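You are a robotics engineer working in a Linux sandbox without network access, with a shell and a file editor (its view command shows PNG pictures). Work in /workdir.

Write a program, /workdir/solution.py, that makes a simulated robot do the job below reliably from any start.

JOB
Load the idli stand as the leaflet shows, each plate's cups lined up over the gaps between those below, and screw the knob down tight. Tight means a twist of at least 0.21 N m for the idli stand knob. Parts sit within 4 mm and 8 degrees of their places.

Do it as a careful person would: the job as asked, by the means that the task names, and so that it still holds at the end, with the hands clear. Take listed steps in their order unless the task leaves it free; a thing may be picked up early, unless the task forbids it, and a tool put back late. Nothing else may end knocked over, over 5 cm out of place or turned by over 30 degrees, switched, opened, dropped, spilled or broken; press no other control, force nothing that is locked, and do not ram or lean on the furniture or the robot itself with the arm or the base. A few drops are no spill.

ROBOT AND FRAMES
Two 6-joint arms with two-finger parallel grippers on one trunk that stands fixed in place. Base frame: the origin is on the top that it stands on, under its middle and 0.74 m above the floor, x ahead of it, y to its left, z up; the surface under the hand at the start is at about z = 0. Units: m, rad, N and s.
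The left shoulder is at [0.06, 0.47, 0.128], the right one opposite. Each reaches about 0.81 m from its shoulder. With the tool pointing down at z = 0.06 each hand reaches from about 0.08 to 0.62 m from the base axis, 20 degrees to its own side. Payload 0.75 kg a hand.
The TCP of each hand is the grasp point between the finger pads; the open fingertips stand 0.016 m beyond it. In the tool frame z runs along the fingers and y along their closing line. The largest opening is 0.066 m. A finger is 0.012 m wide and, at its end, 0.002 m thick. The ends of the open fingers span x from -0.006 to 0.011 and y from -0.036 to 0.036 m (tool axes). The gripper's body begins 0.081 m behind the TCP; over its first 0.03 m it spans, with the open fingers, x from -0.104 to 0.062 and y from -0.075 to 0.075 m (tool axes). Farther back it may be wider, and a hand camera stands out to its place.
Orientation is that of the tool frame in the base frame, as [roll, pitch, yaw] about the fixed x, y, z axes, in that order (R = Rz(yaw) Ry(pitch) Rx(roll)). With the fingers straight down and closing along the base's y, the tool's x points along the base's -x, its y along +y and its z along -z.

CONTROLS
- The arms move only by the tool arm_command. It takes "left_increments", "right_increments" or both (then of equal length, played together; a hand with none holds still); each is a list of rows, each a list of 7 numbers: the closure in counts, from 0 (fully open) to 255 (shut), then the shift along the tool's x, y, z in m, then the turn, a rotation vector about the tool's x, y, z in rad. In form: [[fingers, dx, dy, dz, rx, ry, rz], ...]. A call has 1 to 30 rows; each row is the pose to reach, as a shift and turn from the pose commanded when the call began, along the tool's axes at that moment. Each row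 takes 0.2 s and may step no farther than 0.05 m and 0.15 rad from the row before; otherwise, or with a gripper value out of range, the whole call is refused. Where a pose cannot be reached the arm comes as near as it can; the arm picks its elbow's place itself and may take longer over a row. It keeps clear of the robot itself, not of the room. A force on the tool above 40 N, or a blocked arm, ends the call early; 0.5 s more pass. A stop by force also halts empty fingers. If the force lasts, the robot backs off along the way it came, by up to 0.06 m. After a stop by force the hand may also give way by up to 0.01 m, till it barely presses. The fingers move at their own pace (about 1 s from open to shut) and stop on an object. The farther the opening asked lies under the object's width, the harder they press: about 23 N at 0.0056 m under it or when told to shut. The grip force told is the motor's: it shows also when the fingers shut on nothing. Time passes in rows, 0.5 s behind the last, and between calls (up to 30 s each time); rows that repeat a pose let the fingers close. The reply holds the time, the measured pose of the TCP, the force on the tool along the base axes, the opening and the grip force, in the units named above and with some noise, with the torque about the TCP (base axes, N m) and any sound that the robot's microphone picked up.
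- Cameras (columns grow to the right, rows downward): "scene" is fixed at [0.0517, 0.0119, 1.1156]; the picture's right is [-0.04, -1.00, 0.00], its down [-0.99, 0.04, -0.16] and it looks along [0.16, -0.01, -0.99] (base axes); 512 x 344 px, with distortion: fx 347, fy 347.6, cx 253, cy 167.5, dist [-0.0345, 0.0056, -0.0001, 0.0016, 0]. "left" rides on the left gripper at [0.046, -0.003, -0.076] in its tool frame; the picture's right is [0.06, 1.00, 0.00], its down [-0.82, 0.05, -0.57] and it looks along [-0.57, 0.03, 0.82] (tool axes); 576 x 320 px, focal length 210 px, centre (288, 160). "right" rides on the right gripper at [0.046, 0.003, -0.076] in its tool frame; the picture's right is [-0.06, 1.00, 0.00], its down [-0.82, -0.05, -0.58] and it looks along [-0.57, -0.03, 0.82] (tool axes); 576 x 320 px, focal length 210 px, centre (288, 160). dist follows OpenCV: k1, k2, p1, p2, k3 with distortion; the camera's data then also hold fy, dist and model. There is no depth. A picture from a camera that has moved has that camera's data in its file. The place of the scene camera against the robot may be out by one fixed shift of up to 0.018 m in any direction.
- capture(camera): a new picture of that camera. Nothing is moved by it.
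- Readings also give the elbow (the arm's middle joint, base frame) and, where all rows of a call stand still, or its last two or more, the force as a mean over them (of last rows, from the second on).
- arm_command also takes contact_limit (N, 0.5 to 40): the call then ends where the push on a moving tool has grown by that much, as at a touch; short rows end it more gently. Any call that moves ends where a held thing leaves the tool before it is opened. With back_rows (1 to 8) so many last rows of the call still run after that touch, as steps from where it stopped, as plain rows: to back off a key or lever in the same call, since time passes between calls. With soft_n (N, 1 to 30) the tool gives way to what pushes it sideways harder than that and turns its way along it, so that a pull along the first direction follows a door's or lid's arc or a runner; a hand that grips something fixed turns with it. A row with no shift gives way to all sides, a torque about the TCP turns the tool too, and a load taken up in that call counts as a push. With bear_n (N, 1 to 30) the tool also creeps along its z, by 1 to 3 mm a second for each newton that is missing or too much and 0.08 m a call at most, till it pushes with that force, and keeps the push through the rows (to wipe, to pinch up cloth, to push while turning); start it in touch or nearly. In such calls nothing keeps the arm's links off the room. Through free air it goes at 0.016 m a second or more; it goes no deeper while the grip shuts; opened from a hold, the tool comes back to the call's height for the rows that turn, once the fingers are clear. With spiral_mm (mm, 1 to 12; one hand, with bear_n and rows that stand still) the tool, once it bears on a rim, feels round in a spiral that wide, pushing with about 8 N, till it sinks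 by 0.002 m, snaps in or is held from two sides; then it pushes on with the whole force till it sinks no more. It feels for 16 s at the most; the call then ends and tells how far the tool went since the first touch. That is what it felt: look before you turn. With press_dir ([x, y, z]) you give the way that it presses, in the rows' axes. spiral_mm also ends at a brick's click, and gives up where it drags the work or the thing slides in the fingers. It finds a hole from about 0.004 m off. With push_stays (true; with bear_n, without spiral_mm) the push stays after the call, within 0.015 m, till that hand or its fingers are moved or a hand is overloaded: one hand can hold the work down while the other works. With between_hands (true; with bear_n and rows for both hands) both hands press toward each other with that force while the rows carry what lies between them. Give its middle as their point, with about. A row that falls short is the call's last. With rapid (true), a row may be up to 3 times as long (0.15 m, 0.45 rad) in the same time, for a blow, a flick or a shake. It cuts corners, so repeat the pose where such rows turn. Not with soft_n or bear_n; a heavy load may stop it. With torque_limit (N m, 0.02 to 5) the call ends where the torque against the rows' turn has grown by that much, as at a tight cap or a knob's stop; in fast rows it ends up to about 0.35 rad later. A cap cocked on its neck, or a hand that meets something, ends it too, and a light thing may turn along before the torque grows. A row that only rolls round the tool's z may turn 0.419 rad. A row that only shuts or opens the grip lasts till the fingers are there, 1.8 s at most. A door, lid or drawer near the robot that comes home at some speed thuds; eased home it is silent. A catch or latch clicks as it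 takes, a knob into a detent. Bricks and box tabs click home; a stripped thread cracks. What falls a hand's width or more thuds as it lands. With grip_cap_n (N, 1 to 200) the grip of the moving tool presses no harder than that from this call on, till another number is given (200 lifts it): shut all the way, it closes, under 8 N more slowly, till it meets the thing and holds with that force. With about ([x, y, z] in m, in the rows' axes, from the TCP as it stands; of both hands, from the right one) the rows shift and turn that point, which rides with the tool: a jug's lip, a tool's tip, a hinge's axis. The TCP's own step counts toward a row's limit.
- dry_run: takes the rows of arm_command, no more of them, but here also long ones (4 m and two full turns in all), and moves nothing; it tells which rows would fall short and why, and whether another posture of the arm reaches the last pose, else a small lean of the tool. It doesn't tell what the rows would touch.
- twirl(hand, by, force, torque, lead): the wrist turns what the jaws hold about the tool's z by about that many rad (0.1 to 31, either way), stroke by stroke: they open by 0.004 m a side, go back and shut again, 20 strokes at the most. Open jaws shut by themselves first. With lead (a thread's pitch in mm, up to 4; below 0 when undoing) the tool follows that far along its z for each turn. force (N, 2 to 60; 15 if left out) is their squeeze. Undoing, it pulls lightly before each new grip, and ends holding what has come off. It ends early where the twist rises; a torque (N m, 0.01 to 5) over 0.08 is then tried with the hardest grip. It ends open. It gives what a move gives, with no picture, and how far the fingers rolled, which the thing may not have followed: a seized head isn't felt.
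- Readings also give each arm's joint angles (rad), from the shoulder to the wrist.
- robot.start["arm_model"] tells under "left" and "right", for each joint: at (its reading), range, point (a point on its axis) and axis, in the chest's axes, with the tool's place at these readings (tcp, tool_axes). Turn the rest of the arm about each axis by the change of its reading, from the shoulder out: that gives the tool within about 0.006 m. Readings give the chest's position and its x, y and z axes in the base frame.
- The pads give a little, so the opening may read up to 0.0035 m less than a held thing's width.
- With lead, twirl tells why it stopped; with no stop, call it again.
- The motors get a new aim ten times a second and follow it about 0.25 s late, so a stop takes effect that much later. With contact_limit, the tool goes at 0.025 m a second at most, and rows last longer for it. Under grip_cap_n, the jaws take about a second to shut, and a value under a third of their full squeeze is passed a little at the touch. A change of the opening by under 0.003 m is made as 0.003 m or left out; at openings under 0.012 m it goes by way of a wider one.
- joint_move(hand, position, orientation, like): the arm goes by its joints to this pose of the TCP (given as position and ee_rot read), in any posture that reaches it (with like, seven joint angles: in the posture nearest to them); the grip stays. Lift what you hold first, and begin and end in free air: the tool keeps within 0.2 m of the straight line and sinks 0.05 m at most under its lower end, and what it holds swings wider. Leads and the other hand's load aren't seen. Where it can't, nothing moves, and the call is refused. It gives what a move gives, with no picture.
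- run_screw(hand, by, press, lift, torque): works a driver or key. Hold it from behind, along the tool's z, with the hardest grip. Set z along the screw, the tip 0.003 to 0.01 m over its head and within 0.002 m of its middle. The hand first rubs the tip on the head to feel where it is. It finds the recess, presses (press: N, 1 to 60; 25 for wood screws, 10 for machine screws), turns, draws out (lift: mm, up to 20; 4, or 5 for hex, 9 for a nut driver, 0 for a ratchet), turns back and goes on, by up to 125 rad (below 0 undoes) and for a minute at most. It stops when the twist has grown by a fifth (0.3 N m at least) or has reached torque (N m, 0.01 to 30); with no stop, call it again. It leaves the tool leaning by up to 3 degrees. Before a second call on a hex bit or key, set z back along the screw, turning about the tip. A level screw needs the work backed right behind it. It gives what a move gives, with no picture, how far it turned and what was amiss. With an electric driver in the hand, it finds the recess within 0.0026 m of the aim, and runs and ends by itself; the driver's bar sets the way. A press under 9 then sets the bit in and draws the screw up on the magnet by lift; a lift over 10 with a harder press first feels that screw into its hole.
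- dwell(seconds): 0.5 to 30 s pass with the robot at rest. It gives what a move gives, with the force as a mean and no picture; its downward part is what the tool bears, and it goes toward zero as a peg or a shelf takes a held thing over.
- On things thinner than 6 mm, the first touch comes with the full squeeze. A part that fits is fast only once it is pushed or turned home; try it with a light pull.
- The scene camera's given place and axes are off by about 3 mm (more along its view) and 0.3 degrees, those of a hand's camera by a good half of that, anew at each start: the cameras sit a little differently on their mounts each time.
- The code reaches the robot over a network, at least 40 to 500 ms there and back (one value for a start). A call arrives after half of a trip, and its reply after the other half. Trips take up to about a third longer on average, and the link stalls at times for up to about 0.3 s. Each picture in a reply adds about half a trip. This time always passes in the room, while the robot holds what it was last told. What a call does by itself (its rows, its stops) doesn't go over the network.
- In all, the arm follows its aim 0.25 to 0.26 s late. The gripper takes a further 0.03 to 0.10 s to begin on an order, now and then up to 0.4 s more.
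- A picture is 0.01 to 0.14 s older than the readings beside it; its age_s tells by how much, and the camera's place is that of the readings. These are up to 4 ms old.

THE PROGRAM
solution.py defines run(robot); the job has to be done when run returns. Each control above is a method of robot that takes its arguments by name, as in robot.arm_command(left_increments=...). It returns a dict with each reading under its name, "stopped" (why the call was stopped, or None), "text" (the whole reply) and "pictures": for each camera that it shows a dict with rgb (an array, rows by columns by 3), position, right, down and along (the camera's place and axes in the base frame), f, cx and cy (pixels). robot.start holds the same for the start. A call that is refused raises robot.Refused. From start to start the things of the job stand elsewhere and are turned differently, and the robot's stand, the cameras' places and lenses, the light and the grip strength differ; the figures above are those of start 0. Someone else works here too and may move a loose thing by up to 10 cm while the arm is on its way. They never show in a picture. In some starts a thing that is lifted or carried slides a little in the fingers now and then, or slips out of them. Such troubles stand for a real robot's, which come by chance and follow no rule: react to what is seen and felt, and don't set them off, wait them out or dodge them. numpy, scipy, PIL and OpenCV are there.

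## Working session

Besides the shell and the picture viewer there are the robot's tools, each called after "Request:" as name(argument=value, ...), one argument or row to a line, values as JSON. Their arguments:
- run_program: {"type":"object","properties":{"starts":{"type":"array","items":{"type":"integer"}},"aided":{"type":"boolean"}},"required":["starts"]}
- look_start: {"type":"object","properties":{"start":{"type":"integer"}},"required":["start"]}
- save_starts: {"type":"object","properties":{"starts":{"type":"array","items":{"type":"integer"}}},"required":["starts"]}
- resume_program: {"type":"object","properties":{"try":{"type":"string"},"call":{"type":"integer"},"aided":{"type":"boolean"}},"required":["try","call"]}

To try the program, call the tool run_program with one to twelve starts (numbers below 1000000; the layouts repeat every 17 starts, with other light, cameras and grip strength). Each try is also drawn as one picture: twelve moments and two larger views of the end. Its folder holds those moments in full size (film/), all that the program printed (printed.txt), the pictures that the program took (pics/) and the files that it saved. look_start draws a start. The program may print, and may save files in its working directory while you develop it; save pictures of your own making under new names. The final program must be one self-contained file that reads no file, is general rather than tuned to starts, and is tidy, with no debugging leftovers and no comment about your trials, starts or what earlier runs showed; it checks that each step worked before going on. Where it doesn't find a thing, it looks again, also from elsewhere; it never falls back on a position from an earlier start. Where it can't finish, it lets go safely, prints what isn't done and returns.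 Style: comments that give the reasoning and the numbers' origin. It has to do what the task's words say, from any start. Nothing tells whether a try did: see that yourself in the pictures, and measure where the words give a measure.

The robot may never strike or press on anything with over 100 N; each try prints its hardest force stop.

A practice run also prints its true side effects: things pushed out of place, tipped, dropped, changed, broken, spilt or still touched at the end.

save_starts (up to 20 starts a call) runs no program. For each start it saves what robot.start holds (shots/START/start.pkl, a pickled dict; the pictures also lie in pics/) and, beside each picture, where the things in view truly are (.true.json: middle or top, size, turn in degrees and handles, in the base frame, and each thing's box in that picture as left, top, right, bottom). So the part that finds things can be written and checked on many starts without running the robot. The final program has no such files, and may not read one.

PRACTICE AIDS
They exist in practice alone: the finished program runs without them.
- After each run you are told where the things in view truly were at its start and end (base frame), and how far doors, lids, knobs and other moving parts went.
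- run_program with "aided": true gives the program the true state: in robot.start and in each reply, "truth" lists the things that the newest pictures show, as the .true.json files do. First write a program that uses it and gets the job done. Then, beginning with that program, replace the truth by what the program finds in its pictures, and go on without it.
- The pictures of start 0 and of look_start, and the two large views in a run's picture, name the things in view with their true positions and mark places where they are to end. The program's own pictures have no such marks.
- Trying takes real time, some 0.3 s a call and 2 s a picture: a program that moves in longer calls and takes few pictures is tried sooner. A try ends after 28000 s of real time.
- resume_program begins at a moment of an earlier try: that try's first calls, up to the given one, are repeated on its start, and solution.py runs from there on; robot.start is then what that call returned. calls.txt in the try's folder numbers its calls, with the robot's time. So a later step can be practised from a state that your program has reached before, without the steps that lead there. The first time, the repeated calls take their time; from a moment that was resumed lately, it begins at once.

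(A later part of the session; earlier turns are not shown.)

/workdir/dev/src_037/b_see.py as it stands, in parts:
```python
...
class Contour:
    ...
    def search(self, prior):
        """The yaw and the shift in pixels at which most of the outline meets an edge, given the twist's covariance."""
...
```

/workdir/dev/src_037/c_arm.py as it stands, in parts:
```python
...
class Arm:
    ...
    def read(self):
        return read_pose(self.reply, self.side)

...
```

```bash
cd /workdir && cat > dev/twist.py <<'EOF'
import sys,glob,re,numpy as np
for f in sorted(sum([glob.glob(f'/workdir/runs/{p}*/trace.txt') for p in sys.argv[1:]],[])):
    L=open(f).read().split('\n'); S=[]; cur=[]; back=[]; side=''
    for l in L:
        m=re.search(r'\] +roll (-?[\d.]+).* T (-?[\d.]+) w',l)
        if m:
            (cur if float(m[1])>0 else back).append(float(m[2]))
        if 'TAKE' in l: side=l.split()[4]
        if 'STROKE' in l: S.append(cur); cur=[]
    if len(S)<3: continue
    free=np.concatenate(S[:-2])
    print(f.split('/')[-2],side[:1],'n',len(S),'free med %.3f sd %.3f max %.2f'%(np.median(free),free.std(),free.max()),'back %.3f'%np.median(back),'stroke meds',' '.join('%.2f'%np.median(s) for s in S if s),'| end',S[-1][-4:])
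EOF
python dev/twist.py 027 028 029 030 031 033 034 035 036
```

```text
029_start63 r n 9 free med 0.080 sd 0.023 max 0.13 back -0.055 stroke meds 0.07 0.07 0.07 0.08 0.08 0.09 0.08 0.08 0.17 | end [0.25, 0.28, 0.32, 0.43]
029_start65 l n 9 free med 0.070 sd 0.021 max 0.14 back -0.035 stroke meds 0.07 0.06 0.07 0.08 0.07 0.06 0.06 0.08 0.24 | end [0.23, 0.24, 0.29, 0.36]
031_start60 l n 8 free med 0.070 sd 0.024 max 0.12 back -0.040 stroke meds 0.08 0.08 0.07 0.06 0.07 0.08 0.08 0.11 | end [0.26, 0.25, 0.28, 0.34]
031_start64 r n 9 free med 0.070 sd 0.022 max 0.12 back -0.040 stroke meds 0.08 0.08 0.08 0.06 0.07 0.05 0.06 0.07 0.11 | end [0.23, 0.24, 0.28, 0.35]
031_start66 r n 9 free med 0.060 sd 0.026 max 0.12 back -0.045 stroke meds 0.07 0.08 0.06 0.06 0.07 0.06 0.08 0.06 0.19 | end [0.29, 0.25, 0.33, 0.29]
031_start74 r n 9 free med 0.070 sd 0.022 max 0.14 back -0.040 stroke meds 0.09 0.07 0.06 0.07 0.06 0.07 0.08 0.07 0.17 | end [0.2, 0.24, 0.28, 0.33]
031_start76 r n 9 free med 0.060 sd 0.020 max 0.12 back -0.030 stroke meds 0.04 0.07 0.06 0.06 0.06 0.07 0.07 0.06 0.09 | end [0.21, 0.19, 0.28, 0.31]
031_start77 l n 10 free med 0.070 sd 0.023 max 0.17 back -0.040 stroke meds 0.08 0.09 0.07 0.07 0.08 0.08 0.07 0.07 0.08 0.20 | end [0.2, 0.22, 0.28, 0.34]
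033_start85 r n 9 free med 0.070 sd 0.019 max 0.12 back -0.035 stroke meds 0.08 0.08 0.07 0.07 0.06 0.08 0.07 0.07 0.17 | end [0.24, 0.23, 0.26, 0.34]
033_start86 r n 10 free med 0.070 sd 0.024 max 0.15 back -0.040 stroke meds 0.08 0.07 0.06 0.07 0.07 0.06 0.07 0.07 0.10 0.26 | end [0.23, 0.29, 0.26, 0.32]
033_start87 l n 9 free med 0.070 sd 0.023 max 0.15 back -0.040 stroke meds 0.08 0.08 0.06 0.08 0.07 0.06 0.06 0.08 0.17 | end [0.27, 0.25, 0.26, 0.4]
033_start88 r n 9 free med 0.080 sd 0.032 max 0.15 back -0.020 stroke meds 0.08 0.07 0.10 0.08 0.09 0.08 0.08 0.09 0.20 | end [0.3, 0.34, 0.26, 0.39]
033_start89 l n 9 free med 0.070 sd 0.026 max 0.12 back -0.025 stroke meds 0.05 0.08 0.05 0.08 0.07 0.06 0.07 0.08 0.18 | end [0.23, 0.22, 0.31, 0.35]
033_start90 l n 10 free med 0.060 sd 0.021 max 0.12 back -0.030 stroke meds 0.03 0.07 0.06 0.07 0.06 0.06 0.08 0.07 0.08 0.21 | end [0.2, 0.21, 0.35, 0.32]
033_start91 r n 10 free med 0.060 sd 0.024 max 0.12 back -0.050 stroke meds 0.07 0.06 0.07 0.06 0.07 0.06 0.07 0.06 0.11 0.34 | end [0.33, 0.36]
033_start92 r n 9 free med 0.065 sd 0.023 max 0.12 back -0.015 stroke meds 0.06 0.05 0.07 0.07 0.07 0.08 0.06 0.07 0.15 | end [0.21, 0.28, 0.3, 0.32]
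033_start94 l n 9 free med 0.080 sd 0.024 max 0.13 back -0.045 stroke meds 0.08 0.10 0.07 0.08 0.07 0.08 0.08 0.08 0.13 | end [0.24, 0.26, 0.31, 0.36]
033_start95 r n 9 free med 0.070 sd 0.020 max 0.12 back -0.020 stroke meds 0.07 0.07 0.08 0.07 0.08 0.07 0.07 0.07 0.11 | end [0.27, 0.19, 0.31, 0.35]
033_start96 r n 10 free med 0.070 sd 0.032 max 0.15 back -0.050 stroke meds 0.08 0.05 0.08 0.07 0.09 0.06 0.09 0.07 0.13 0.35 | end [0.34, 0.37]
034_start100 r n 9 free med 0.080 sd 0.027 max 0.14 back -0.030 stroke meds 0.09 0.06 0.08 0.08 0.08 0.08 0.09 0.08 0.15 | end [0.17, 0.24, 0.29, 0.38]
034_start101 l n 9 free med 0.080 sd 0.027 max 0.13 back -0.035 stroke meds 0.09 0.06 0.07 0.07 0.08 0.08 0.09 0.08 0.13 | end [0.24, 0.27, 0.28, 0.34]
034_start103 r n 9 free med 0.080 sd 0.026 max 0.14 back -0.045 stroke meds 0.06 0.07 0.08 0.06 0.07 0.08 0.09 0.08 0.11 | end [0.2, 0.22, 0.29, 0.33]
034_start104 l n 9 free med 0.070 sd 0.021 max 0.12 back -0.035 stroke meds 0.06 0.07 0.07 0.07 0.06 0.08 0.07 0.08 0.16 | end [0.28, 0.21, 0.34, 0.38]
034_start105 r n 9 free med 0.080 sd 0.027 max 0.15 back -0.030 stroke meds 0.10 0.08 0.07 0.08 0.08 0.07 0.07 0.08 0.17 | end [0.21, 0.27, 0.31, 0.37]
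034_start106 l n 9 free med 0.070 sd 0.021 max 0.14 back -0.035 stroke meds 0.06 0.08 0.07 0.06 0.08 0.07 0.08 0.09 0.27 | end [0.25, 0.27, 0.33, 0.4]
034_start107 l n 9 free med 0.070 sd 0.023 max 0.15 back -0.020 stroke meds 0.08 0.08 0.07 0.06 0.06 0.08 0.06 0.08 0.15 | end [0.23, 0.28, 0.29, 0.36]
034_start109 r n 10 free med 0.070 sd 0.021 max 0.11 back -0.040 stroke meds 0.07 0.06 0.07 0.07 0.06 0.06 0.07 0.08 0.27 | end [0.2, 0.27, 0.34]
034_start110 r n 9 free med 0.060 sd 0.021 max 0.12 back -0.040 stroke meds 0.07 0.05 0.07 0.05 0.07 0.07 0.06 0.05 0.16 | end [0.19, 0.27, 0.3, 0.33]
034_start97 r n 9 free med 0.070 sd 0.022 max 0.14 back -0.025 stroke meds 0.07 0.08 0.07 0.07 0.07 0.07 0.06 0.08 0.12 | end [0.23, 0.15, 0.32, 0.4]
034_start98 r n 10 free med 0.070 sd 0.023 max 0.13 back -0.040 stroke meds 0.06 0.07 0.08 0.07 0.07 0.07 0.07 0.09 0.10 0.33 | end [0.32, 0.33]
034_start99 l n 9 free med 0.070 sd 0.024 max 0.13 back -0.025 stroke meds 0.08 0.07 0.06 0.07 0.09 0.07 0.07 0.08 0.17 | end [0.21, 0.29, 0.31, 0.35]
035_start111 l n 9 free med 0.080 sd 0.020 max 0.12 back -0.025 stroke meds 0.09 0.08 0.09 0.08 0.07 0.08 0.08 0.08 0.10 | end [0.26, 0.24, 0.3, 0.32]
035_start112 r n 9 free med 0.070 sd 0.023 max 0.12 back -0.025 stroke meds 0.04 0.07 0.04 0.07 0.08 0.07 0.07 0.07 0.16 | end [0.2, 0.25, 0.35, 0.38]
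035_start113 r n 9 free med 0.070 sd 0.030 max 0.14 back -0.040 stroke meds 0.09 0.08 0.07 0.05 0.08 0.07 0.07 0.06 0.21 | end [0.26, 0.28, 0.32, 0.33]
035_start114 r n 10 free med 0.070 sd 0.021 max 0.13 back -0.040 stroke meds 0.09 0.07 0.10 0.06 0.07 0.07 0.07 0.07 0.11 0.33 | end [0.32, 0.34]
035_start115 r n 10 free med 0.070 sd 0.022 max 0.13 back -0.050 stroke meds 0.06 0.06 0.08 0.07 0.07 0.07 0.08 0.08 0.08 0.28 | end [0.2, 0.27, 0.29, 0.37]
035_start116 l n 9 free med 0.070 sd 0.023 max 0.12 back -0.040 stroke meds 0.05 0.07 0.08 0.08 0.06 0.08 0.05 0.06 0.30 | end [0.26, 0.35]
035_start117 r n 10 free med 0.080 sd 0.030 max 0.13 back -0.030 stroke meds 0.08 0.09 0.09 0.07 0.09 0.08 0.07 0.07 0.09 0.25 | end [0.26, 0.23, 0.33, 0.24]
035_start118 r n 10 free med 0.070 sd 0.032 max 0.14 back -0.030 stroke meds 0.01 0.07 0.07 0.08 0.07 0.09 0.08 0.09 0.07 0.27 | end [0.21, 0.29, 0.24, 0.38]
035_start119 l n 9 free med 0.080 sd 0.021 max 0.14 back -0.040 stroke meds 0.08 0.07 0.07 0.08 0.08 0.07 0.08 0.07 0.13 | end [0.16, 0.3, 0.29, 0.34]
035_start120 r n 9 free med 0.070 sd 0.026 max 0.12 back -0.035 stroke meds 0.03 0.06 0.07 0.07 0.07 0.07 0.08 0.06 0.20 | end [0.21, 0.26, 0.28, 0.35]
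035_start121 l n 9 free med 0.070 sd 0.023 max 0.13 back -0.045 stroke meds 0.10 0.06 0.06 0.07 0.08 0.08 0.08 0.07 0.09 | end [0.23, 0.26, 0.29, 0.34]
035_start122 r n 9 free med 0.080 sd 0.032 max 0.14 back -0.020 stroke meds 0.08 0.07 0.08 0.07 0.08 0.08 0.08 0.09 0.14 | end [0.26, 0.22, 0.26, 0.29]
```

```bash
cd /workdir && cat > solution.py <<'EOF'
import numpy as np
def run(robot):
    r=robot.start; out=[]
    print('t',r['time'],'w',r['right_width'],'q5',r['right_joint angles'][-1],'T',r['right_ft_torque'],'F',r['right_contact_force'])
    for k in range(46):
        r=robot.arm_command(right_increments=[[255,0,0,0,0,0,0.1]]*3)
        out.append(r['right_ft_torque'][2])
        if r['right_joint angles'][-1]>2.3 or np.mean(out[-2:])>0.31: break
    print(len(out),out)
    print('w',r['right_width'],'q5',r['right_joint angles'][-1])
EOF
sed -n '1530,1542p;1636,1648p;1690,1702p' runs/045_start219/calls.txt | tr '\n' ';'
```

```text
1530 1803.0 s arm_command;1531 1803.1 s capture;1532 1804.4 s arm_command;1533 1805.6 s arm_command;1534 1806.7 s arm_command;1535 1808.3 s arm_command;1536 1809.1 s arm_command;1537 1810.3 s arm_command;1538 1810.4 s capture;1539 1811.7 s arm_command;1540 1811.8 s capture;1541 1813.1 s arm_command;1542 1813.2 s capture;1636 1880.6 s capture;1637 1881.9 s arm_command;1638 1883.1 s arm_command;1639 1884.3 s arm_command;1640 1885.5 s arm_command;1641 1887.1 s arm_command;1642 1887.9 s arm_command;1643 1889.0 s arm_command;1644 1889.1 s capture;1645 1890.4 s arm_command;1646 1890.5 s capture;1647 1891.8 s arm_command;1648 1891.9 s capture;1690 1921.1 s capture;1691 1922.3 s arm_command;1692 1922.4 s capture;1693 1923.7 s arm_command;1694 1923.8 s capture;1695 1924.7 s arm_command;1696 1926.0 s arm_command;1697 1926.1 s capture;1698 1927.8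 s arm_command;1699 1929.4 s arm_command;1700 1930.6 s arm_command;1701 1931.8 s arm_command;1702 1938.0 s arm_command;
```

Request:
resume_program(
  try="045_start219",
  call=1644,
  aided=true,
)

```text
start 219: the program ran to its end; ended at 1922 s after 27 calls; force stops 0; side effects: id knob is still touched; picture: runs/046_start219/film.png
truly, at the start (base frame, m): idli stand middle [0.312, -0.001, 0.081], turned -95.0 degrees; plate spacer middle [0.21, -0.113, 0.009], turned -107.0 degrees; filled idli plate middle [0.405, 0.192, 0.014], turned -88.0 degrees; plate spacer middle [0.075, -0.107, 0.009], turned -106.0 degrees; filled idli plate middle [0.398, -0.222, 0.014], turned -92.0 degrees; plate spacer middle [0.274, 0.097, 0.009], turned -67.0 degrees; filled idli plate middle [0.23, 0.3, 0.014], turned -38.0 degrees; plate spacer middle [0.227, -0.297, 0.009], turned 179.0 degrees; filled idli plate middle [0.257, -0.45, 0.014], turned 104.0 degrees; locking collar middle [0.463, 0.055, 0.005], turned 8.0 degrees; idli stand knob middle [0.206, 0.036, 0.013], turned -111.0 degrees; idli stand leaflet middle [0.612, 0.009, 0.133], turned -90.0 degrees
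truly, at the end (base frame, m): idli stand middle [0.296, -0.011, 0.081], turned -103.0 degrees; filled idli plate middle [0.297, -0.011, 0.062], turned -56.0 degrees; filled idli plate middle [0.296, -0.011, 0.03], turned 171.0 degrees; filled idli plate middle [0.297, -0.011, 0.094], turned -103.0 degrees; filled idli plate middle [0.297, -0.011, 0.126], turned -149.0 degrees; locking collar middle [0.296, -0.01, 0.144], turned -10.0 degrees; idli stand knob middle [0.296, -0.011, 0.162], turned 108.0 degrees; idli stand leaflet middle [0.612, 0.009, 0.133], turned -90.0 degrees
t 1889.1 w 0.0292 q5 -2.255 T [0.59, -0.01, 0.1] F [-3.6, -11.0, 7.8]
27 [0.14, 0.07, 0.08, 0.1, 0.1, 0.07, 0.08, 0.06, 0.16, 0.08, 0.12, 0.13, 0.04, 0.1, 0.06, 0.12, 0.09, 0.07, 0.11, 0.08, 0.19, 0.15, 0.21, 0.23, 0.25, 0.33, 0.37]
w 0.0292 q5 0.431
```

```bash
cd /workdir && cp dev/final_045.py solution.py && md5sum solution.py
```

```text
d11972a5c68ded2309df8b17d241bf7e  solution.py
```

Request:
run_program(
  starts=[227,228,229,230,232,233,234,235,236,237,238,239],
)

```text
start 227: the program ran to its end; ended at 1185 s after 835 calls; force stops 0; side effects: none; picture: runs/047_start227/film.png
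truly, at the start (base frame, m): idli stand middle [0.307, -0.005, 0.081], turned 171.0 degrees; plate spacer middle [0.466, 0.03, 0.009], turned -60.0 degrees; filled idli plate middle [0.411, 0.192, 0.014], turned -83.0 degrees; plate spacer middle [0.184, -0.21, 0.009], turned -168.0 degrees; filled idli plate middle [0.384, -0.192, 0.014], turned -105.0 degrees; plate spacer middle [0.171, 0.01, 0.009], turned -74.0 degrees; filled idli plate middle [0.332, 0.413, 0.014], turned 10.0 degrees; plate spacer middle [0.162, -0.254, 0.009], turned 143.0 degrees; filled idli plate middle [0.27, -0.437, 0.014], turned 116.0 degrees; locking collar middle [0.191, -0.094, 0.005], turned 34.0 degrees; idli stand knob middle [0.142, -0.04, 0.013], turned 97.0 degrees; idli stand leaflet middle [0.616, -0.022, 0.133], turned -90.0 degrees
truly, at the end (base frame, m): idli stand middle [0.288, 0.034, 0.081], turned 169.0 degrees; filled idli plate middle [0.288, 0.034, 0.03], turned 2.0 degrees; filled idli plate middle [0.289, 0.034, 0.062], turned -43.0 degrees; filled idli plate middle [0.288, 0.034, 0.094], turned -88.0 degrees; filled idli plate middle [0.288, 0.033, 0.126], turned -133.0 degrees; locking collar middle [0.288, 0.033, 0.144], turned -8.0 degrees; idli stand knob middle [0.288, 0.034, 0.162], turned 111.0 degrees
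The stand is loaded and the knob is tight.

start 228: the program ran to its end; ended at 1153 s after 806 calls; force stops 0; side effects: none; picture: runs/047_start228/film.png
truly, at the start (base frame, m): idli stand middle [0.323, -0.01, 0.081], turned -99.0 degrees; plate spacer middle [0.199, 0.067, 0.009], turned 143.0 degrees; filled idli plate middle [0.389, 0.173, 0.014], turned -84.0 degrees; plate spacer middle [0.081, -0.015, 0.009], turned 176.0 degrees; filled idli plate middle [0.4, -0.195, 0.014], turned -104.0 degrees; plate spacer middle [0.104, -0.063, 0.009], turned 119.0 degrees; filled idli plate middle [0.404, 0.402, 0.014], turned -171.0 degrees; plate spacer middle [0.234, -0.231, 0.009], turned 120.0 degrees; filled idli plate middle [0.341, -0.434, 0.014], turned 48.0 degrees; locking collar middle [0.453, -0.024, 0.005], turned -80.0 degrees; idli stand knob middle [0.157, -0.029, 0.013], turned -121.0 degrees; idli stand leaflet middle [0.615, -0.016, 0.133], turned -91.0 degrees
truly, at the end (base frame, m): idli stand middle [0.307, -0.03, 0.081], turned -105.0 degrees; filled idli plate middle [0.307, -0.029, 0.062], turned -48.0 degrees; filled idli plate middle [0.308, -0.03, 0.03], turned -93.0 degrees; filled idli plate middle [0.308, -0.029, 0.126], turned 132.0 degrees; filled idli plate middle [0.308, -0.029, 0.094], turned 177.0 degrees; locking collar middle [0.307, -0.029, 0.144], turned -158.0 degrees; idli stand knob middle [0.307, -0.03, 0.162], turned 102.0 degrees
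The stand is loaded and the knob is tight.

start 229: the program ran to its end; ended at 1171 s after 747 calls; force stops 0; side effects: none; picture: runs/047_start229/film.png
truly, at the start (base frame, m): idli stand middle [0.335, -0.05, 0.081], turned -91.0 degrees; plate spacer middle [0.197, -0.165, 0.009], turned -97.0 degrees; filled idli plate middle [0.39, 0.15, 0.014], turned -80.0 degrees; plate spacer middle [0.455, -0.032, 0.009], turned -20.0 degrees; filled idli plate middle [0.396, -0.237, 0.014], turned -98.0 degrees; plate spacer middle [0.246, -0.143, 0.009], turned -159.0 degrees; filled idli plate middle [0.189, 0.305, 0.014], turned -87.0 degrees; plate spacer middle [0.212, -0.264, 0.009], turned -17.0 degrees; filled idli plate middle [0.267, -0.425, 0.014], turned -87.0 degrees; locking collar middle [0.11, -0.048, 0.005], turned -137.0 degrees; idli stand knob middle [0.22, -0.022, 0.013], turned -28.0 degrees; idli stand leaflet middle [0.609, -0.06, 0.133], turned -90.0 degrees
truly, at the end (base frame, m): idli stand middle [0.34, -0.042, 0.081], turned -95.0 degrees; filled idli plate middle [0.339, -0.041, 0.062], turned -139.0 degrees; filled idli plate middle [0.34, -0.042, 0.03], turned 176.0 degrees; filled idli plate middle [0.339, -0.041, 0.094], turned -4.0 degrees; filled idli plate middle [0.34, -0.041, 0.126], turned -138.0 degrees; locking collar middle [0.339, -0.041, 0.144], turned 158.0 degrees; idli stand knob middle [0.34, -0.042, 0.162], turned -122.0 degrees
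The stand is loaded and the knob is tight.

start 230: the program ran to its end; ended at 1123 s after 766 calls; force stops 0; side effects: none; picture: runs/047_start230/film.png
truly, at the start (base frame, m): idli stand middle [0.37, 0.023, 0.081], turned -165.0 degrees; plate spacer middle [0.087, 0.125, 0.009], turned 164.0 degrees; filled idli plate middle [0.4, 0.225, 0.014], turned -82.0 degrees; plate spacer middle [0.193, 0.061, 0.009], turned 72.0 degrees; filled idli plate middle [0.34, -0.17, 0.014], turned 163.0 degrees; plate spacer middle [0.237, 0.11, 0.009], turned 142.0 degrees; filled idli plate middle [0.253, 0.405, 0.014], turned -64.0 degrees; plate spacer middle [0.194, -0.066, 0.009], turned 87.0 degrees; filled idli plate middle [0.366, -0.413, 0.014], turned 64.0 degrees; locking collar middle [0.241, 0.064, 0.005], turned 160.0 degrees; idli stand knob middle [0.192, 0.001, 0.013], turned -96.0 degrees; idli stand leaflet middle [0.609, 0.033, 0.133], turned -89.0 degrees
truly, at the end (base frame, m): idli stand middle [0.34, 0.071, 0.081], turned -167.0 degrees; filled idli plate middle [0.339, 0.071, 0.03], turned -3.0 degrees; filled idli plate middle [0.34, 0.07, 0.062], turned -138.0 degrees; filled idli plate middle [0.339, 0.071, 0.094], turned 177.0 degrees; filled idli plate middle [0.34, 0.072, 0.126], turned 42.0 degrees; locking collar middle [0.34, 0.071, 0.144], turned 99.0 degrees; idli stand knob middle [0.34, 0.071, 0.162], turned -160.0 degrees
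The stand is loaded and the knob is tight.

start 232: the program ran to its end; ended at 1335 s after 832 calls; force stops 0; side effects: none; picture: runs/047_start232/film.png
truly, at the start (base frame, m): idli stand middle [0.313, -0.067, 0.081], turned -88.0 degrees; plate spacer middle [0.113, -0.152, 0.009], turned -160.0 degrees; filled idli plate middle [0.384, 0.113, 0.014], turned -90.0 degrees; plate spacer middle [0.153, 0.001, 0.009], turned 37.0 degrees; filled idli plate middle [0.359, -0.247, 0.014], turned -97.0 degrees; plate spacer middle [0.258, 0.068, 0.009], turned -159.0 degrees; filled idli plate middle [0.381, 0.348, 0.014], turned -135.0 degrees; plate spacer middle [0.101, -0.34, 0.009], turned -166.0 degrees; filled idli plate middle [0.273, -0.395, 0.014], turned -87.0 degrees; locking collar middle [0.189, 0.071, 0.005], turned -158.0 degrees; idli stand knob middle [0.135, -0.055, 0.013], turned -76.0 degrees; idli stand leaflet middle [0.614, -0.048, 0.133], turned -91.0 degrees
truly, at the end (base frame, m): idli stand middle [0.31, -0.061, 0.081], turned -88.0 degrees; filled idli plate middle [0.309, -0.061, 0.062], turned -45.0 degrees; filled idli plate middle [0.31, -0.062, 0.03], turned -180.0 degrees; filled idli plate middle [0.31, -0.061, 0.126], turned 134.0 degrees; filled idli plate middle [0.311, -0.061, 0.094], turned 180.0 degrees; locking collar middle [0.309, -0.061, 0.144], turned -147.0 degrees; idli stand knob middle [0.31, -0.061, 0.162], turned 124.0 degrees
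The stand is loaded and the knob is tight.

start 233: the program ran to its end; ended at 1205 s after 803 calls; force stops 0; side effects: none; picture: runs/047_start233/film.png
truly, at the start (base frame, m): idli stand middle [0.32, -0.059, 0.081], turned -89.0 degrees; plate spacer middle [0.15, -0.059, 0.009], turned -93.0 degrees; filled idli plate middle [0.382, 0.145, 0.014], turned -82.0 degrees; plate spacer middle [0.392, -0.424, 0.009], turned -46.0 degrees; filled idli plate middle [0.4, -0.245, 0.014], turned -104.0 degrees; plate spacer middle [0.268, -0.191, 0.009], turned -157.0 degrees; filled idli plate middle [0.207, 0.312, 0.014], turned -80.0 degrees; plate spacer middle [0.151, -0.117, 0.009], turned -168.0 degrees; filled idli plate middle [0.273, -0.426, 0.014], turned -91.0 degrees; locking collar middle [0.231, 0.099, 0.005], turned -111.0 degrees; idli stand knob middle [0.184, -0.003, 0.013], turned -83.0 degrees; idli stand leaflet middle [0.609, -0.06, 0.133], turned -90.0 degrees
truly, at the end (base frame, m): idli stand middle [0.316, -0.061, 0.081], turned -91.0 degrees; filled idli plate middle [0.316, -0.061, 0.062], turned -138.0 degrees; filled idli plate middle [0.316, -0.06, 0.03], turned 177.0 degrees; filled idli plate middle [0.316, -0.06, 0.126], turned 40.0 degrees; filled idli plate middle [0.317, -0.06, 0.094], turned 176.0 degrees; locking collar middle [0.316, -0.06, 0.144], turned -143.0 degrees; idli stand knob middle [0.316, -0.061, 0.162], turned -141.0 degrees
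The stand is loaded and the knob is tight.

start 234: the program ran to its end; ended at 1105 s after 791 calls; force stops 0; side effects: none; picture: runs/047_start234/film.png
truly, at the start (base frame, m): idli stand middle [0.31, -0.01, 0.081], turned -90.0 degrees; plate spacer middle [0.417, -0.017, 0.009], turned -180.0 degrees; filled idli plate middle [0.378, 0.181, 0.014], turned 0.0 degrees; plate spacer middle [0.09, 0.087, 0.009], turned 164.0 degrees; filled idli plate middle [0.377, -0.173, 0.014], turned -91.0 degrees; plate spacer middle [0.043, 0.207, 0.009], turned 7.0 degrees; filled idli plate middle [0.256, 0.423, 0.014], turned 20.0 degrees; plate spacer middle [0.227, 0.153, 0.009], turned 88.0 degrees; filled idli plate middle [0.38, -0.39, 0.014], turned -62.0 degrees; locking collar middle [0.226, -0.139, 0.005], turned 101.0 degrees; idli stand knob middle [0.137, -0.019, 0.013], turned -114.0 degrees; idli stand leaflet middle [0.612, 0.013, 0.133], turned -89.0 degrees
truly, at the end (base frame, m): idli stand middle [0.295, -0.034, 0.081], turned -88.0 degrees; filled idli plate middle [0.295, -0.033, 0.062], turned 46.0 degrees; filled idli plate middle [0.295, -0.034, 0.03], turned -178.0 degrees; filled idli plate middle [0.295, -0.035, 0.126], turned -134.0 degrees; filled idli plate middle [0.295, -0.033, 0.094], turned -89.0 degrees; locking collar middle [0.295, -0.034, 0.144], turned 128.0 degrees; idli stand knob middle [0.295, -0.034, 0.162], turned -172.0 degrees
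The stand is loaded and the knob is tight.

start 235: the program ran to its end; ended at 1101 s after 776 calls; force stops 0; side effects: none; picture: runs/047_start235/film.png
truly, at the start (base frame, m): idli stand middle [0.346, 0.045, 0.081], turned -84.0 degrees; plate spacer middle [0.202, 0.057, 0.009], turned -74.0 degrees; filled idli plate middle [0.369, 0.217, 0.014], turned -94.0 degrees; plate spacer middle [0.137, 0.095, 0.009], turned 14.0 degrees; filled idli plate middle [0.376, -0.137, 0.014], turned -85.0 degrees; plate spacer middle [0.104, -0.063, 0.009], turned 106.0 degrees; filled idli plate middle [0.271, 0.438, 0.014], turned -129.0 degrees; plate spacer middle [0.186, -0.098, 0.009], turned 27.0 degrees; filled idli plate middle [0.145, -0.273, 0.014], turned 35.0 degrees; locking collar middle [0.242, 0.257, 0.005], turned 125.0 degrees; idli stand knob middle [0.145, 0.022, 0.013], turned -110.0 degrees; idli stand leaflet middle [0.615, 0.022, 0.133], turned -90.0 degrees
truly, at the end (base frame, m): idli stand middle [0.337, 0.063, 0.081], turned -83.0 degrees; filled idli plate middle [0.336, 0.062, 0.062], turned -45.0 degrees; filled idli plate middle [0.336, 0.063, 0.03], turned 2.0 degrees; filled idli plate middle [0.336, 0.063, 0.126], turned -46.0 degrees; filled idli plate middle [0.337, 0.062, 0.094], turned 90.0 degrees; locking collar middle [0.336, 0.063, 0.144], turned 79.0 degrees; idli stand knob middle [0.337, 0.063, 0.162], turned -106.0 degrees
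Trying again: the plate is not where it was seen.
The stand is loaded and the knob is tight.

start 236: the program ran to its end; ended at 2071 s after 1075 calls; force stops 1, the hardest at 40 N; side effects: none; picture: runs/047_start236/film.png
truly, at the start (base frame, m): idli stand middle [0.312, -0.001, 0.081], turned -95.0 degrees; plate spacer middle [0.21, -0.113, 0.009], turned -107.0 degrees; filled idli plate middle [0.405, 0.192, 0.014], turned -88.0 degrees; plate spacer middle [0.075, -0.107, 0.009], turned -106.0 degrees; filled idli plate middle [0.398, -0.222, 0.014], turned -92.0 degrees; plate spacer middle [0.274, 0.097, 0.009], turned -67.0 degrees; filled idli plate middle [0.23, 0.3, 0.014], turned -38.0 degrees; plate spacer middle [0.227, -0.297, 0.009], turned 179.0 degrees; filled idli plate middle [0.257, -0.45, 0.014], turned 104.0 degrees; locking collar middle [0.463, 0.055, 0.005], turned 8.0 degrees; idli stand knob middle [0.206, 0.036, 0.013], turned -111.0 degrees; idli stand leaflet middle [0.612, 0.009, 0.133], turned -90.0 degrees
truly, at the end (base frame, m): idli stand middle [0.304, -0.032, 0.081], turned -97.0 degrees; filled idli plate middle [0.303, -0.032, 0.062], turned -47.0 degrees; filled idli plate middle [0.303, -0.032, 0.03], turned 178.0 degrees; filled idli plate middle [0.303, -0.032, 0.094], turned -93.0 degrees; filled idli plate middle [0.303, -0.032, 0.126], turned 41.0 degrees; locking collar middle [0.303, -0.032, 0.144], turned -9.0 degrees; idli stand knob middle [0.304, -0.032, 0.162], turned -30.0 degrees
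Trying again: the left arm stopped: stopped in row 6 (left hand): the held thing left the tool; the commanded pose is now the measured one.
Trying again: the left arm stopped: stopped in row 1 (left hand): the force on the tool passed its limit at 40 N (the readings are from after the stop); the commanded pose is now the measured one.
Trying again: the spacer is not where it was seen.
The stand is loaded and the knob is tight.

start 237: the program ran to its end; ended at 1430 s after 858 calls; force stops 0; side effects: none; picture: runs/047_start237/film.png
truly, at the start (base frame, m): idli stand middle [0.322, -0.003, 0.081], turned -99.0 degrees; plate spacer middle [0.242, 0.121, 0.009], turned 31.0 degrees; filled idli plate middle [0.4, 0.189, 0.014], turned -87.0 degrees; plate spacer middle [0.2, 0.18, 0.009], turned 110.0 degrees; filled idli plate middle [0.382, -0.206, 0.014], turned -106.0 degrees; plate spacer middle [0.445, -0.053, 0.009], turned 11.0 degrees; filled idli plate middle [0.22, 0.333, 0.014], turned -67.0 degrees; plate spacer middle [0.183, 0.092, 0.009], turned -110.0 degrees; filled idli plate middle [0.173, -0.296, 0.014], turned -98.0 degrees; locking collar middle [0.154, -0.057, 0.005], turned 0.0 degrees; idli stand knob middle [0.205, -0.143, 0.013], turned -94.0 degrees; idli stand leaflet middle [0.609, -0.01, 0.133], turned -90.0 degrees
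truly, at the end (base frame, m): idli stand middle [0.293, -0.021, 0.081], turned -112.0 degrees; filled idli plate middle [0.294, -0.02, 0.062], turned -54.0 degrees; filled idli plate middle [0.294, -0.021, 0.03], turned -98.0 degrees; filled idli plate middle [0.293, -0.02, 0.126], turned 36.0 degrees; filled idli plate middle [0.294, -0.02, 0.094], turned 171.0 degrees; locking collar middle [0.294, -0.021, 0.144], turned 50.0 degrees; idli stand knob middle [0.293, -0.021, 0.162], turned 139.0 degrees
Trying again: the left arm stopped: stopped in row 4 (left hand): the held thing left the tool; the commanded pose is now the measured one.
The stand is loaded and the knob is tight.

start 238: the program ran to its end; ended at 1213 s after 665 calls; force stops 0; side effects: none; picture: runs/047_start238/film.png
truly, at the start (base frame, m): idli stand middle [0.309, 0.042, 0.081], turned -92.0 degrees; plate spacer middle [0.467, 0.034, 0.009], turned 110.0 degrees; filled idli plate middle [0.359, 0.229, 0.014], turned -92.0 degrees; plate spacer middle [0.161, 0.188, 0.009], turned 74.0 degrees; filled idli plate middle [0.379, -0.136, 0.014], turned -8.0 degrees; plate spacer middle [0.237, 0.14, 0.009], turned 112.0 degrees; filled idli plate middle [0.363, 0.477, 0.014], turned -77.0 degrees; plate spacer middle [0.22, -0.12, 0.009], turned -22.0 degrees; filled idli plate middle [0.149, -0.296, 0.014], turned 160.0 degrees; locking collar middle [0.41, 0.097, 0.005], turned 117.0 degrees; idli stand knob middle [0.142, 0.049, 0.013], turned -66.0 degrees; idli stand leaflet middle [0.61, 0.047, 0.133], turned -91.0 degrees
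truly, at the end (base frame, m): idli stand middle [0.306, 0.046, 0.081], turned -92.0 degrees; plate spacer middle [0.403, 0.062, 0.009], turned 121.0 degrees; filled idli plate middle [0.306, 0.047, 0.063], turned -135.0 degrees; filled idli plate middle [0.307, 0.047, 0.031], turned 90.0 degrees; filled idli plate middle [0.363, 0.477, 0.014], turned -77.0 degrees; filled idli plate middle [0.306, 0.047, 0.095], turned -90.0 degrees; locking collar middle [0.417, 0.211, 0.005], turned 164.0 degrees; idli stand knob middle [0.142, 0.049, 0.013], turned -66.0 degrees
Trying again: the spacer is not where it was seen.
Trying again: the spacer cannot be reached.
Trying again: no spacer was found.
Trying again: no spacer was found.
Trying again: no spacer was found.
Trying again: the spacer cannot be reached.
Trying again: no spacer was found.
Trying again: no spacer was found.
Not done: 1 spacer not on the stand; 1 plate not on the stand; 1 collar not on the stand; 1 knob not on the stand; the knob is not screwed tight.

start 239: the program ran to its end; ended at 1442 s after 906 calls; force stops 0; side effects: none; picture: runs/047_start239/film.png
truly, at the start (base frame, m): idli stand middle [0.3, -0.008, 0.081], turned 86.0 degrees; plate spacer middle [0.083, 0.046, 0.009], turned 63.0 degrees; filled idli plate middle [0.4, 0.175, 0.014], turned -82.0 degrees; plate spacer middle [0.42, 0.051, 0.009], turned -44.0 degrees; filled idli plate middle [0.391, -0.19, 0.014], turned -95.0 degrees; plate spacer middle [0.184, 0.069, 0.009], turned 136.0 degrees; filled idli plate middle [0.329, 0.359, 0.014], turned -64.0 degrees; plate spacer middle [0.249, -0.183, 0.009], turned -116.0 degrees; filled idli plate middle [0.322, -0.392, 0.014], turned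 -92.0 degrees; locking collar middle [0.251, 0.168, 0.005], turned 126.0 degrees; idli stand knob middle [0.197, -0.009, 0.013], turned -118.0 degrees; idli stand leaflet middle [0.615, 0.086, 0.133], turned -91.0 degrees
truly, at the end (base frame, m): idli stand middle [0.3, -0.027, 0.081], turned 78.0 degrees; filled idli plate middle [0.3, -0.026, 0.062], turned -51.0 degrees; filled idli plate middle [0.3, -0.028, 0.03], turned 173.0 degrees; filled idli plate middle [0.3, -0.027, 0.126], turned -51.0 degrees; filled idli plate middle [0.3, -0.028, 0.094], turned -5.0 degrees; locking collar middle [0.299, -0.027, 0.144], turned 125.0 degrees; idli stand knob middle [0.3, -0.027, 0.162], turned -88.0 degrees
Trying again: the left arm stopped: stopped in row 3 (left hand): the held thing left the tool; the commanded pose is now the measured one.
Trying again: the plate is no longer in the fingers.
The stand is loaded and the knob is tight.
```

View /workdir/runs/047_start238/film.png

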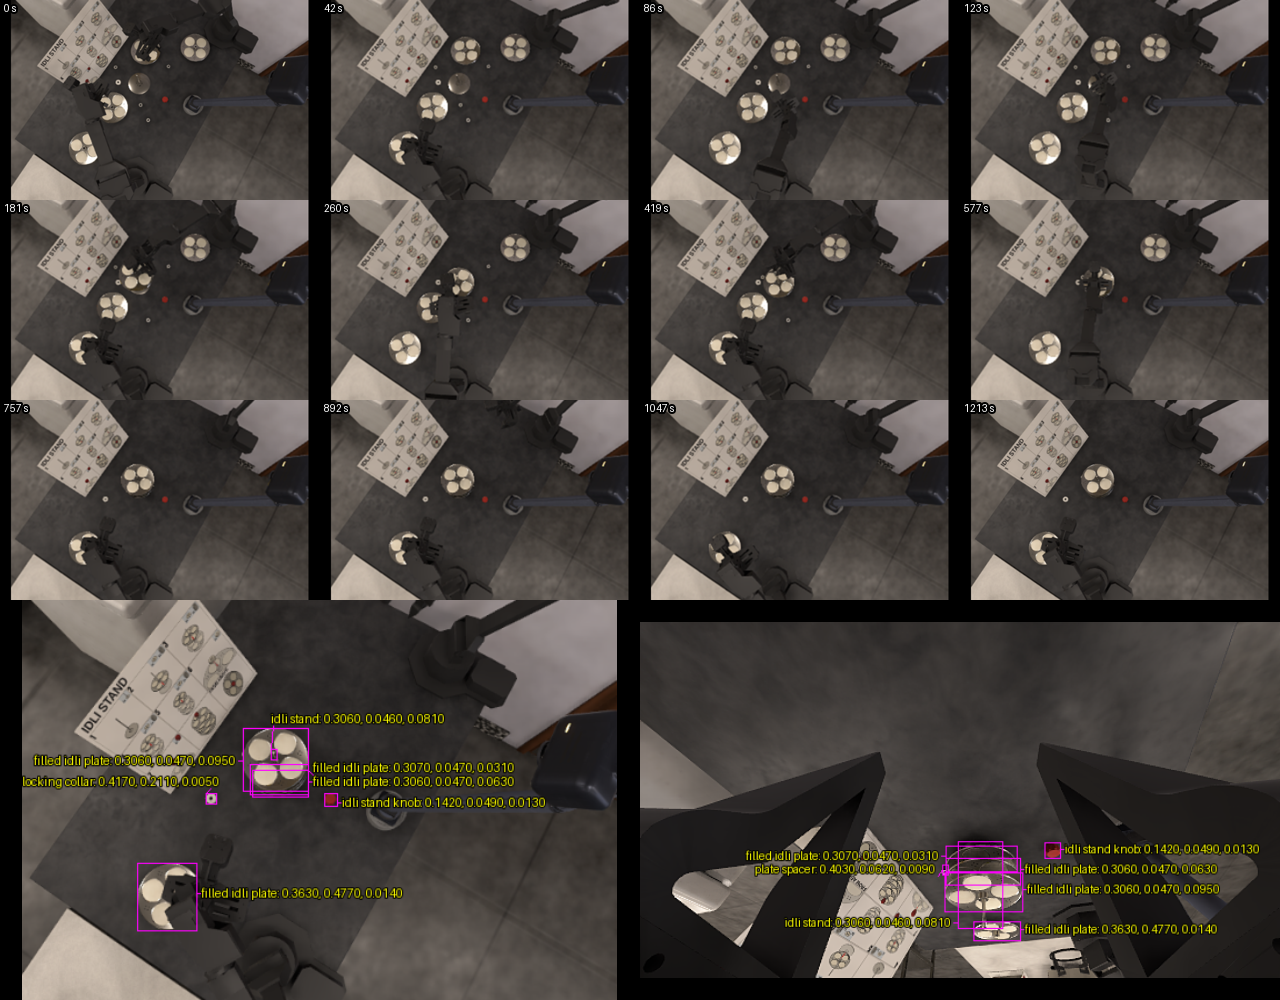

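```bash
cd /workdir; sed -n 798,1024p solution.py
```

```text
class Chart:
    """A picture redrawn as seen from straight above, on a grid that covers what the hands can reach."""

    PITCH = 1.5 * MM
    X, Y = np.meshgrid(np.arange(-0.06, 0.64, PITCH), np.arange(-0.72, 0.72, PITCH))
    # The circles by which a part is found: its height, then each one's radius and whether it is brighter inside.
    RINGS = {"plate": (SHEET, [(CUP_RADIUS, 1)]),
             "stand": (FOOT, [(RADIUS["stand"], 1)]),
             "knob": (20 * MM, [(15.5 * MM, 1)]),
             "collar": (HEIGHT["collar"], [(RADIUS["collar"], 0.65), (BORE + CHAMFER / 2, -0.35)]),
             "spacer": (HEIGHT["spacer"], [(RADIUS["spacer"], 0.6), (BORE + CHAMFER / 2, -0.4)]),
             "lying spacer": (11 * MM, [(RADIUS["spacer"], 1)])}

    def __init__(self, view, camera, height, image):
        ground = np.dstack([self.X, self.Y, np.full_like(self.X, height)]).astype(np.float32)
        points = carry(inverse(camera).astype(np.float32), ground)
        self.image = sample(image, view.project(points))
        # Lower than about 35 degrees over the table, a spacer's bore no longer shows.
        steep = np.hypot(self.X - camera[0, 3], self.Y - camera[1, 3]) < 1.45 * (camera[2, 3] - height)
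        self.valid = (view.sees(points) & steep).astype(np.float32)

    @classmethod
    def place(cls, index):
        return np.array([cls.X.flat[index], cls.Y.flat[index], 0.0])

    @classmethod
    def within(cls, place, radius):
        return np.hypot(cls.X - place[0], cls.Y - place[1]) < radius

    def rings(self, rings):
        """At each cell: how strongly the rings about it are edges of the right sign, and how much of them is seen."""
        slopes = np.dstack([cv2.Sobel(self.image, -1, *order) for order in ((1, 0), (0, 1))]) / 8
        # Once clear of the grain, an edge counts by its direction alone: steel is dim or glaring as the light falls.
        slopes *= (self.valid / (np.linalg.norm(slopes, axis=2) + 0.015))[..., None]
        half = int(max(radius for radius, _ in rings) / self.PITCH) + 4
        offsets = np.dstack(np.meshgrid(*[np.arange(-half, half + 1.0)] * 2))
        span = np.linalg.norm(offsets, axis=2)
        bands = [np.exp(-0.5 * ((span - radius / self.PITCH) / 0.9) ** 2) for radius, _ in rings]
        kernel = sum(weight * band / band.sum() for band, (_, weight) in zip(bands, rings))
        score = sum(cv2.filter2D(slopes[..., k], -1, -kernel * offsets[..., k] / np.maximum(span, 1)) for k in (0, 1))
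        return score, cv2.filter2D(self.valid, -1, abs(kernel))


def likeness(world, views, kind, z):
    """How much each cell looks like the middle of such a part standing at height z (0 to about 0.7), and its yaw."""
    height, rings = Chart.RINGS[kind]
    charts = (Chart(view, world.camera(view), z + height, view.red if kind == "knob" else view.gray) for view in views)
    score, seen = sum(np.array(chart.rings(rings)) for chart in charts)
    if kind != "plate":
        return score / (seen + 0.5), np.zeros_like(score)
    # Four cups in a square. Before the camera is calibrated each may be some millimetres off.
    score, yaws = cv2.dilate(score, np.ones((3, 3), np.uint8)), np.arange(0, 90, 5) * DEG
    totals = []
    for yaw in yaws:
        cups = np.round(unit(yaw + np.arange(4) * QUARTER)[:, 1::-1] * CUP_RING / Chart.PITCH).astype(int)
        found, shown = (sum(np.roll(layer, cup, (0, 1)) for cup in cups) for layer in (score, seen))
        totals.append(found / np.maximum(shown + 0.5, 3.5))
    return np.max(totals, axis=0), yaws[np.argmax(totals, axis=0)]


def posture(world, views, kind, place):
    """Score, tilt and foot of the pose near `place` that explains the most edge points in these close views."""
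    trial, options = Thing(kind, None), []
    trial.doubtful = True
    for trial.tilt in (0.0, *TILTS[kind]):
        for yaw in ALL_ROUND if 0 < trial.tilt < np.pi else [0.0]:
            foot, rest = upright(place, yaw), resting(kind, trial.tilt)
            freedom = adjoint(inverse(rest)) * [4 * MM, 4 * MM, 0.3 * MM, 0.005, 0.005, 5 * DEG]
            scores, moves = np.zeros(len(views)), []
            for k, view in enumerate(views):
                contour = Contour(view, trial, inverse(world.camera(view)) @ foot @ rest)
                if len(contour.rows) >= 8:
                    motion = align([contour], freedom @ freedom.T)[0]
                    steps = contour.steps(*contour.lay(motion)[:2], 1 + contour.rough / 2)
                    # A point without an edge counts against the pose. Red against no red makes higher steps.
                    height = np.where(contour.rows[:, 9] * (kind == "knob"), 0.3, 0.08)
                    scores[k] = np.sum(np.tanh(steps / height) - 0.5)
                    moves.append(adjoint(rest) @ motion)
            if moves:
                # One upright pose competes with the best of many leaning ones, so it is given a start.
                score = scores.mean() + 1.5 * (not trial.tilt)
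                options.append((score, trial.tilt, foot @ twist(np.mean(moves, axis=0))))
    return max(options, key=lambda option: option[0], default=(-np.inf, 0.0, frame(place)))


def leaflet_distance(world, views):
    """Each cell's distance from the leaflet's foot: from what no view shows as bare table and is no part."""
    least = np.full(Chart.X.shape, np.inf)
    for view in views:
        chart = Chart(view, world.camera(view), 0.0, view.gray)
        table = np.percentile(chart.image[chart.valid > 0], 35)     # most of any view is the dark table
        least = np.minimum(least, np.where(chart.valid > 0, cv2.blur(chart.image, (5, 5)) / table, np.inf))
    bright = np.isfinite(least) & (least > 1.35)
    for thing in world.things:
        bright[Chart.within(world.place(thing), RADIUS[thing.kind] + 0.02)] = False
    bright = cv2.morphologyEx(bright.astype(np.uint8), cv2.MORPH_OPEN, np.ones((9, 9), np.uint8))
    outside, inside = (cv2.distanceTransform(mask, cv2.DIST_L2, 5) for mask in (1 - bright, bright))
    return Chart.PITCH * (outside - inside)


# ----------------------------------------------------------------- planning
ORDER = ("spacer", "plate") * 4 + ("collar", "knob")     # as the leaflet shows
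# Height of each part's frame on the loaded stand. The lowest spacer rests on a boss;
# a plate's hub begins 12 mm above the bottom of its cups.
HUB_FROM, BOSS = 12 * MM, 12 * MM
SEATS = np.cumsum([BOSS] + [HEIGHT[below] - HUB_FROM * (above == "plate") for below, above in zip(ORDER, ORDER[1:])])
# Leaning by 32 degrees, the hand's body passes the rod and its camera still clears a plate's rim.
# At 46 degrees it reaches things close beside the plates, and the camera just clears the table.
# Leaning the other way by 38 degrees, its housing does.
LEAN, FAR_LEAN, BACK_LEAN = 32 * DEG, 46 * DEG, -38 * DEG
MIDDLE_LEAN = 3 * DEG     # of a swing that rights a toppled part
GRIP_WIDTH = {"spacer": 19 * MM, "plate": 20 * MM, "collar": 28.4 * MM, "knob": 32 * MM, "stand": 8 * MM}
# The fingers take a plate's hub, the top of the rod, and the knob well above the collar that it will meet.
GRIP_FROM = {"plate": SHEET, "stand": SEATS[8], "knob": 4 * MM}
PLAY = 14 * MM          # by so much the fingers stand wider than the part that they go round
CRUISE = 0.225          # TCP height at which a plate clears the rod even when the arm sags by 2 cm

Way = namedtuple("Way", "merit arm heading lean")     # a way to put a hand round a thing


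def grasp(kind, place, heading, lean, tilt=0.0):
    """The tool pose that holds a part resting at `place`, with 2.5 mm of air under the fingers."""
    axes = attitude(heading, lean)
    if tilt:
        # The pads take a toppled part by its middle, so as to clear the table however it is turned.
        middle = carry(resting(kind, tilt), UP * MIDDLE[kind])
        return frame(place + UP * max(middle[2], 9.5 * MM) - axes @ [1.5 * MM, 0, 12 * MM], axes)
    # The fingertip's lowest corner goes on the part's axis; an upright hand's own axis does, so as to turn it.
    tip = np.array([7.5 if lean > 0 else -4.5 if lean < 0 else 0, 0, 16]) * MM
    return frame(place + UP * (GRIP_FROM.get(kind, 0) + 2.5 * MM) - axes @ tip, axes)


def next_tilt(tilt):
    """A hand can lean over by a quarter turn, so a part that is more than that from upright takes two goes."""
    return QUARTER * (tilt > QUARTER)


def aloft(tool):
    # An upright hand has less reach at that height, and has only the knob to carry or to clear.
    height = CRUISE - 0.015 * (tool[2, 2] < -0.97)
    return shifted(tool, UP * max(height - tool[2, 3], 0))


def drawn_back(tool, distance):
    return shifted(tool, -distance * unit(heading_of(tool)))


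def box(*spans):
    ticks = [np.linspace(low, high, int((high - low) / 15) + 2) for low, high in spans]
    return np.stack(np.meshgrid(*ticks), -1).reshape(-1, 3) * MM


# Points throughout the hand in the tool frame, from the stated spans and from pictures of it.
HOUSING = box((-104, -64), (-25, 25), (-140, -96))
PALM = np.array([[0, -25, -80], [0, 25, -80]]) * MM
BODY = np.vstack([box((-35, 25), (-75, 75), (-120, -81)),       # the fingers' rail
                  box((35, 62), (-15, 15), (-95, -70)),         # the camera, with the housing opposite it
                  box((-35, 35), (-35, 35), (-240, -120)),      # motor and wrist
                  HOUSING])
BLADE = np.vstack([box((-4.5 - 0.17 * back, 8 + 0.32 * back), (0, 3 + 0.25 * back), (16 - back, 16 - back))
                   for back in range(0, 81, 8)])
HAND = {kind: np.vstack([BODY] + [(BLADE + [0, (width + PLAY) / 2, 0]) * [1, sign, 1] for sign in (-1, 1)])
        for kind, width in GRIP_WIDTH.items()}


def ease(chain, tool):
    """1 where the arm takes this pose with room to spare, 0 at a joint's limit or a singular posture."""
    _, slope, elbow, roll, bend, hand = chain.joints(tool)
    # The robot's own guard keeps the palm 0.175 m from the shoulder's axis.
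    palm = np.linalg.norm((carry(tool, PALM) - chain.shoulder)[:, :2], axis=1).min()
    return min(1.0, (elbow - 0.2) / 0.6, (2.85 - elbow) / 0.3, (1.35 - slope) / 0.2, (bend - 0.25) / 0.25,
               (2.1 - bend) / 0.15, (2.3 - abs(roll)) / 0.5, (2.9 - abs(hand)) / 0.4, (palm - 0.175) / 0.025)


class Room:
    """What the hands must keep clear of: upright columns, and the leaflet."""

    def __init__(self, world, leaflet, loose, stand=None, level=0):
        """`loose` lie on the table, and the stand bears the first `level` parts."""
        self.leaflet = leaflet
        self.margin = 6 * MM     # for what the hand strays on its way down
        # Columns are x, y, radius and height. First the mast between the arms, which leans back from a round foot.
        columns = [(0, 0, 0.053, 0.075), (0, 0, 0.035, 0.11), (0, 0, 0.022, 0.16), (-0.02, 0, 0.025, 0.26),
                   (-0.06, 0, 0.035, 1.0)]
        for chain in world.chains.values():
            columns += [(*chain.shoulder[:2], 0.085, 0.09), (*chain.shoulder[:2], 0.07, 0.19)]
        for thing in loose:
            x, y, z = world.place(thing)
            columns += ([(x, y, RADIUS["plate"], z + SHEET), (x, y, HUB_RADIUS, z + HEIGHT["plate"])]
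                        if thing.kind == "plate" else [(x, y, RADIUS[thing.kind], z + HEIGHT[thing.kind])])
        if stand:
            x, y, _ = world.place(stand)
            columns += [(x, y, THREAD_RADIUS, HEIGHT["stand"]), (x, y, RADIUS["stand"], FOOT)]
            columns += [(x, y, RADIUS["plate"], SEATS[k] + SHEET) for k in range(level) if ORDER[k] == "plate"]
        self.columns = np.array(columns)

    def gaps(self, points):
        """Each point's level distance from each column, and from the leaflet."""
        cells = (points[None, :, :2] - Chart.place(0)[:2]) / Chart.PITCH
        cells = np.clip(cells, 0, np.array(Chart.X.shape[::-1]) - 1)
        # The leaflet leans back by half its height; a little less is assumed.
        return (np.linalg.norm(points[:, None, :2] - self.columns[:, :2], axis=2) - self.columns[:, 2],
                sample(self.leaflet, cells)[0] + 0.4 * points[:, 2])

    def free_radius(self, places):
        columns, leaflet = self.gaps(places)
        return np.minimum(columns.min(axis=1), leaflet)

    def clearance(self, points):
        columns, leaflet = self.gaps(points)
        return min(np.maximum(columns, points[:, 2:] - self.columns[:, 3]).min(), leaflet.min())

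    def merit(self, chain, tool, kind):
        """Above 0 if the hand can come straight down to this pose with its fingers round such a part; 1 at best."""
        merit = min(ease(chain, tool), ease(chain, aloft(tool)))
        if merit > 0:
            # More than 20 mm to spare is no gain.
            merit = min(merit, (self.clearance(carry(tool, HAND[kind])) - self.margin) / (20 * MM))
        # Among equals, the posture with the wrist least turned.
        return merit - 0.02 * abs(chain.joints(tool)[5] * merit)

    def best_hold(self, chain, kind, grip, poses):
        """The merit of the best of these poses for a part that has the pose `grip` in the tool frame, and that pose."""
        return max(((self.merit(chain, pose @ inverse(grip), kind), pose) for pose in poses),
                   key=lambda option: option[0], default=(-1.0, None))
```

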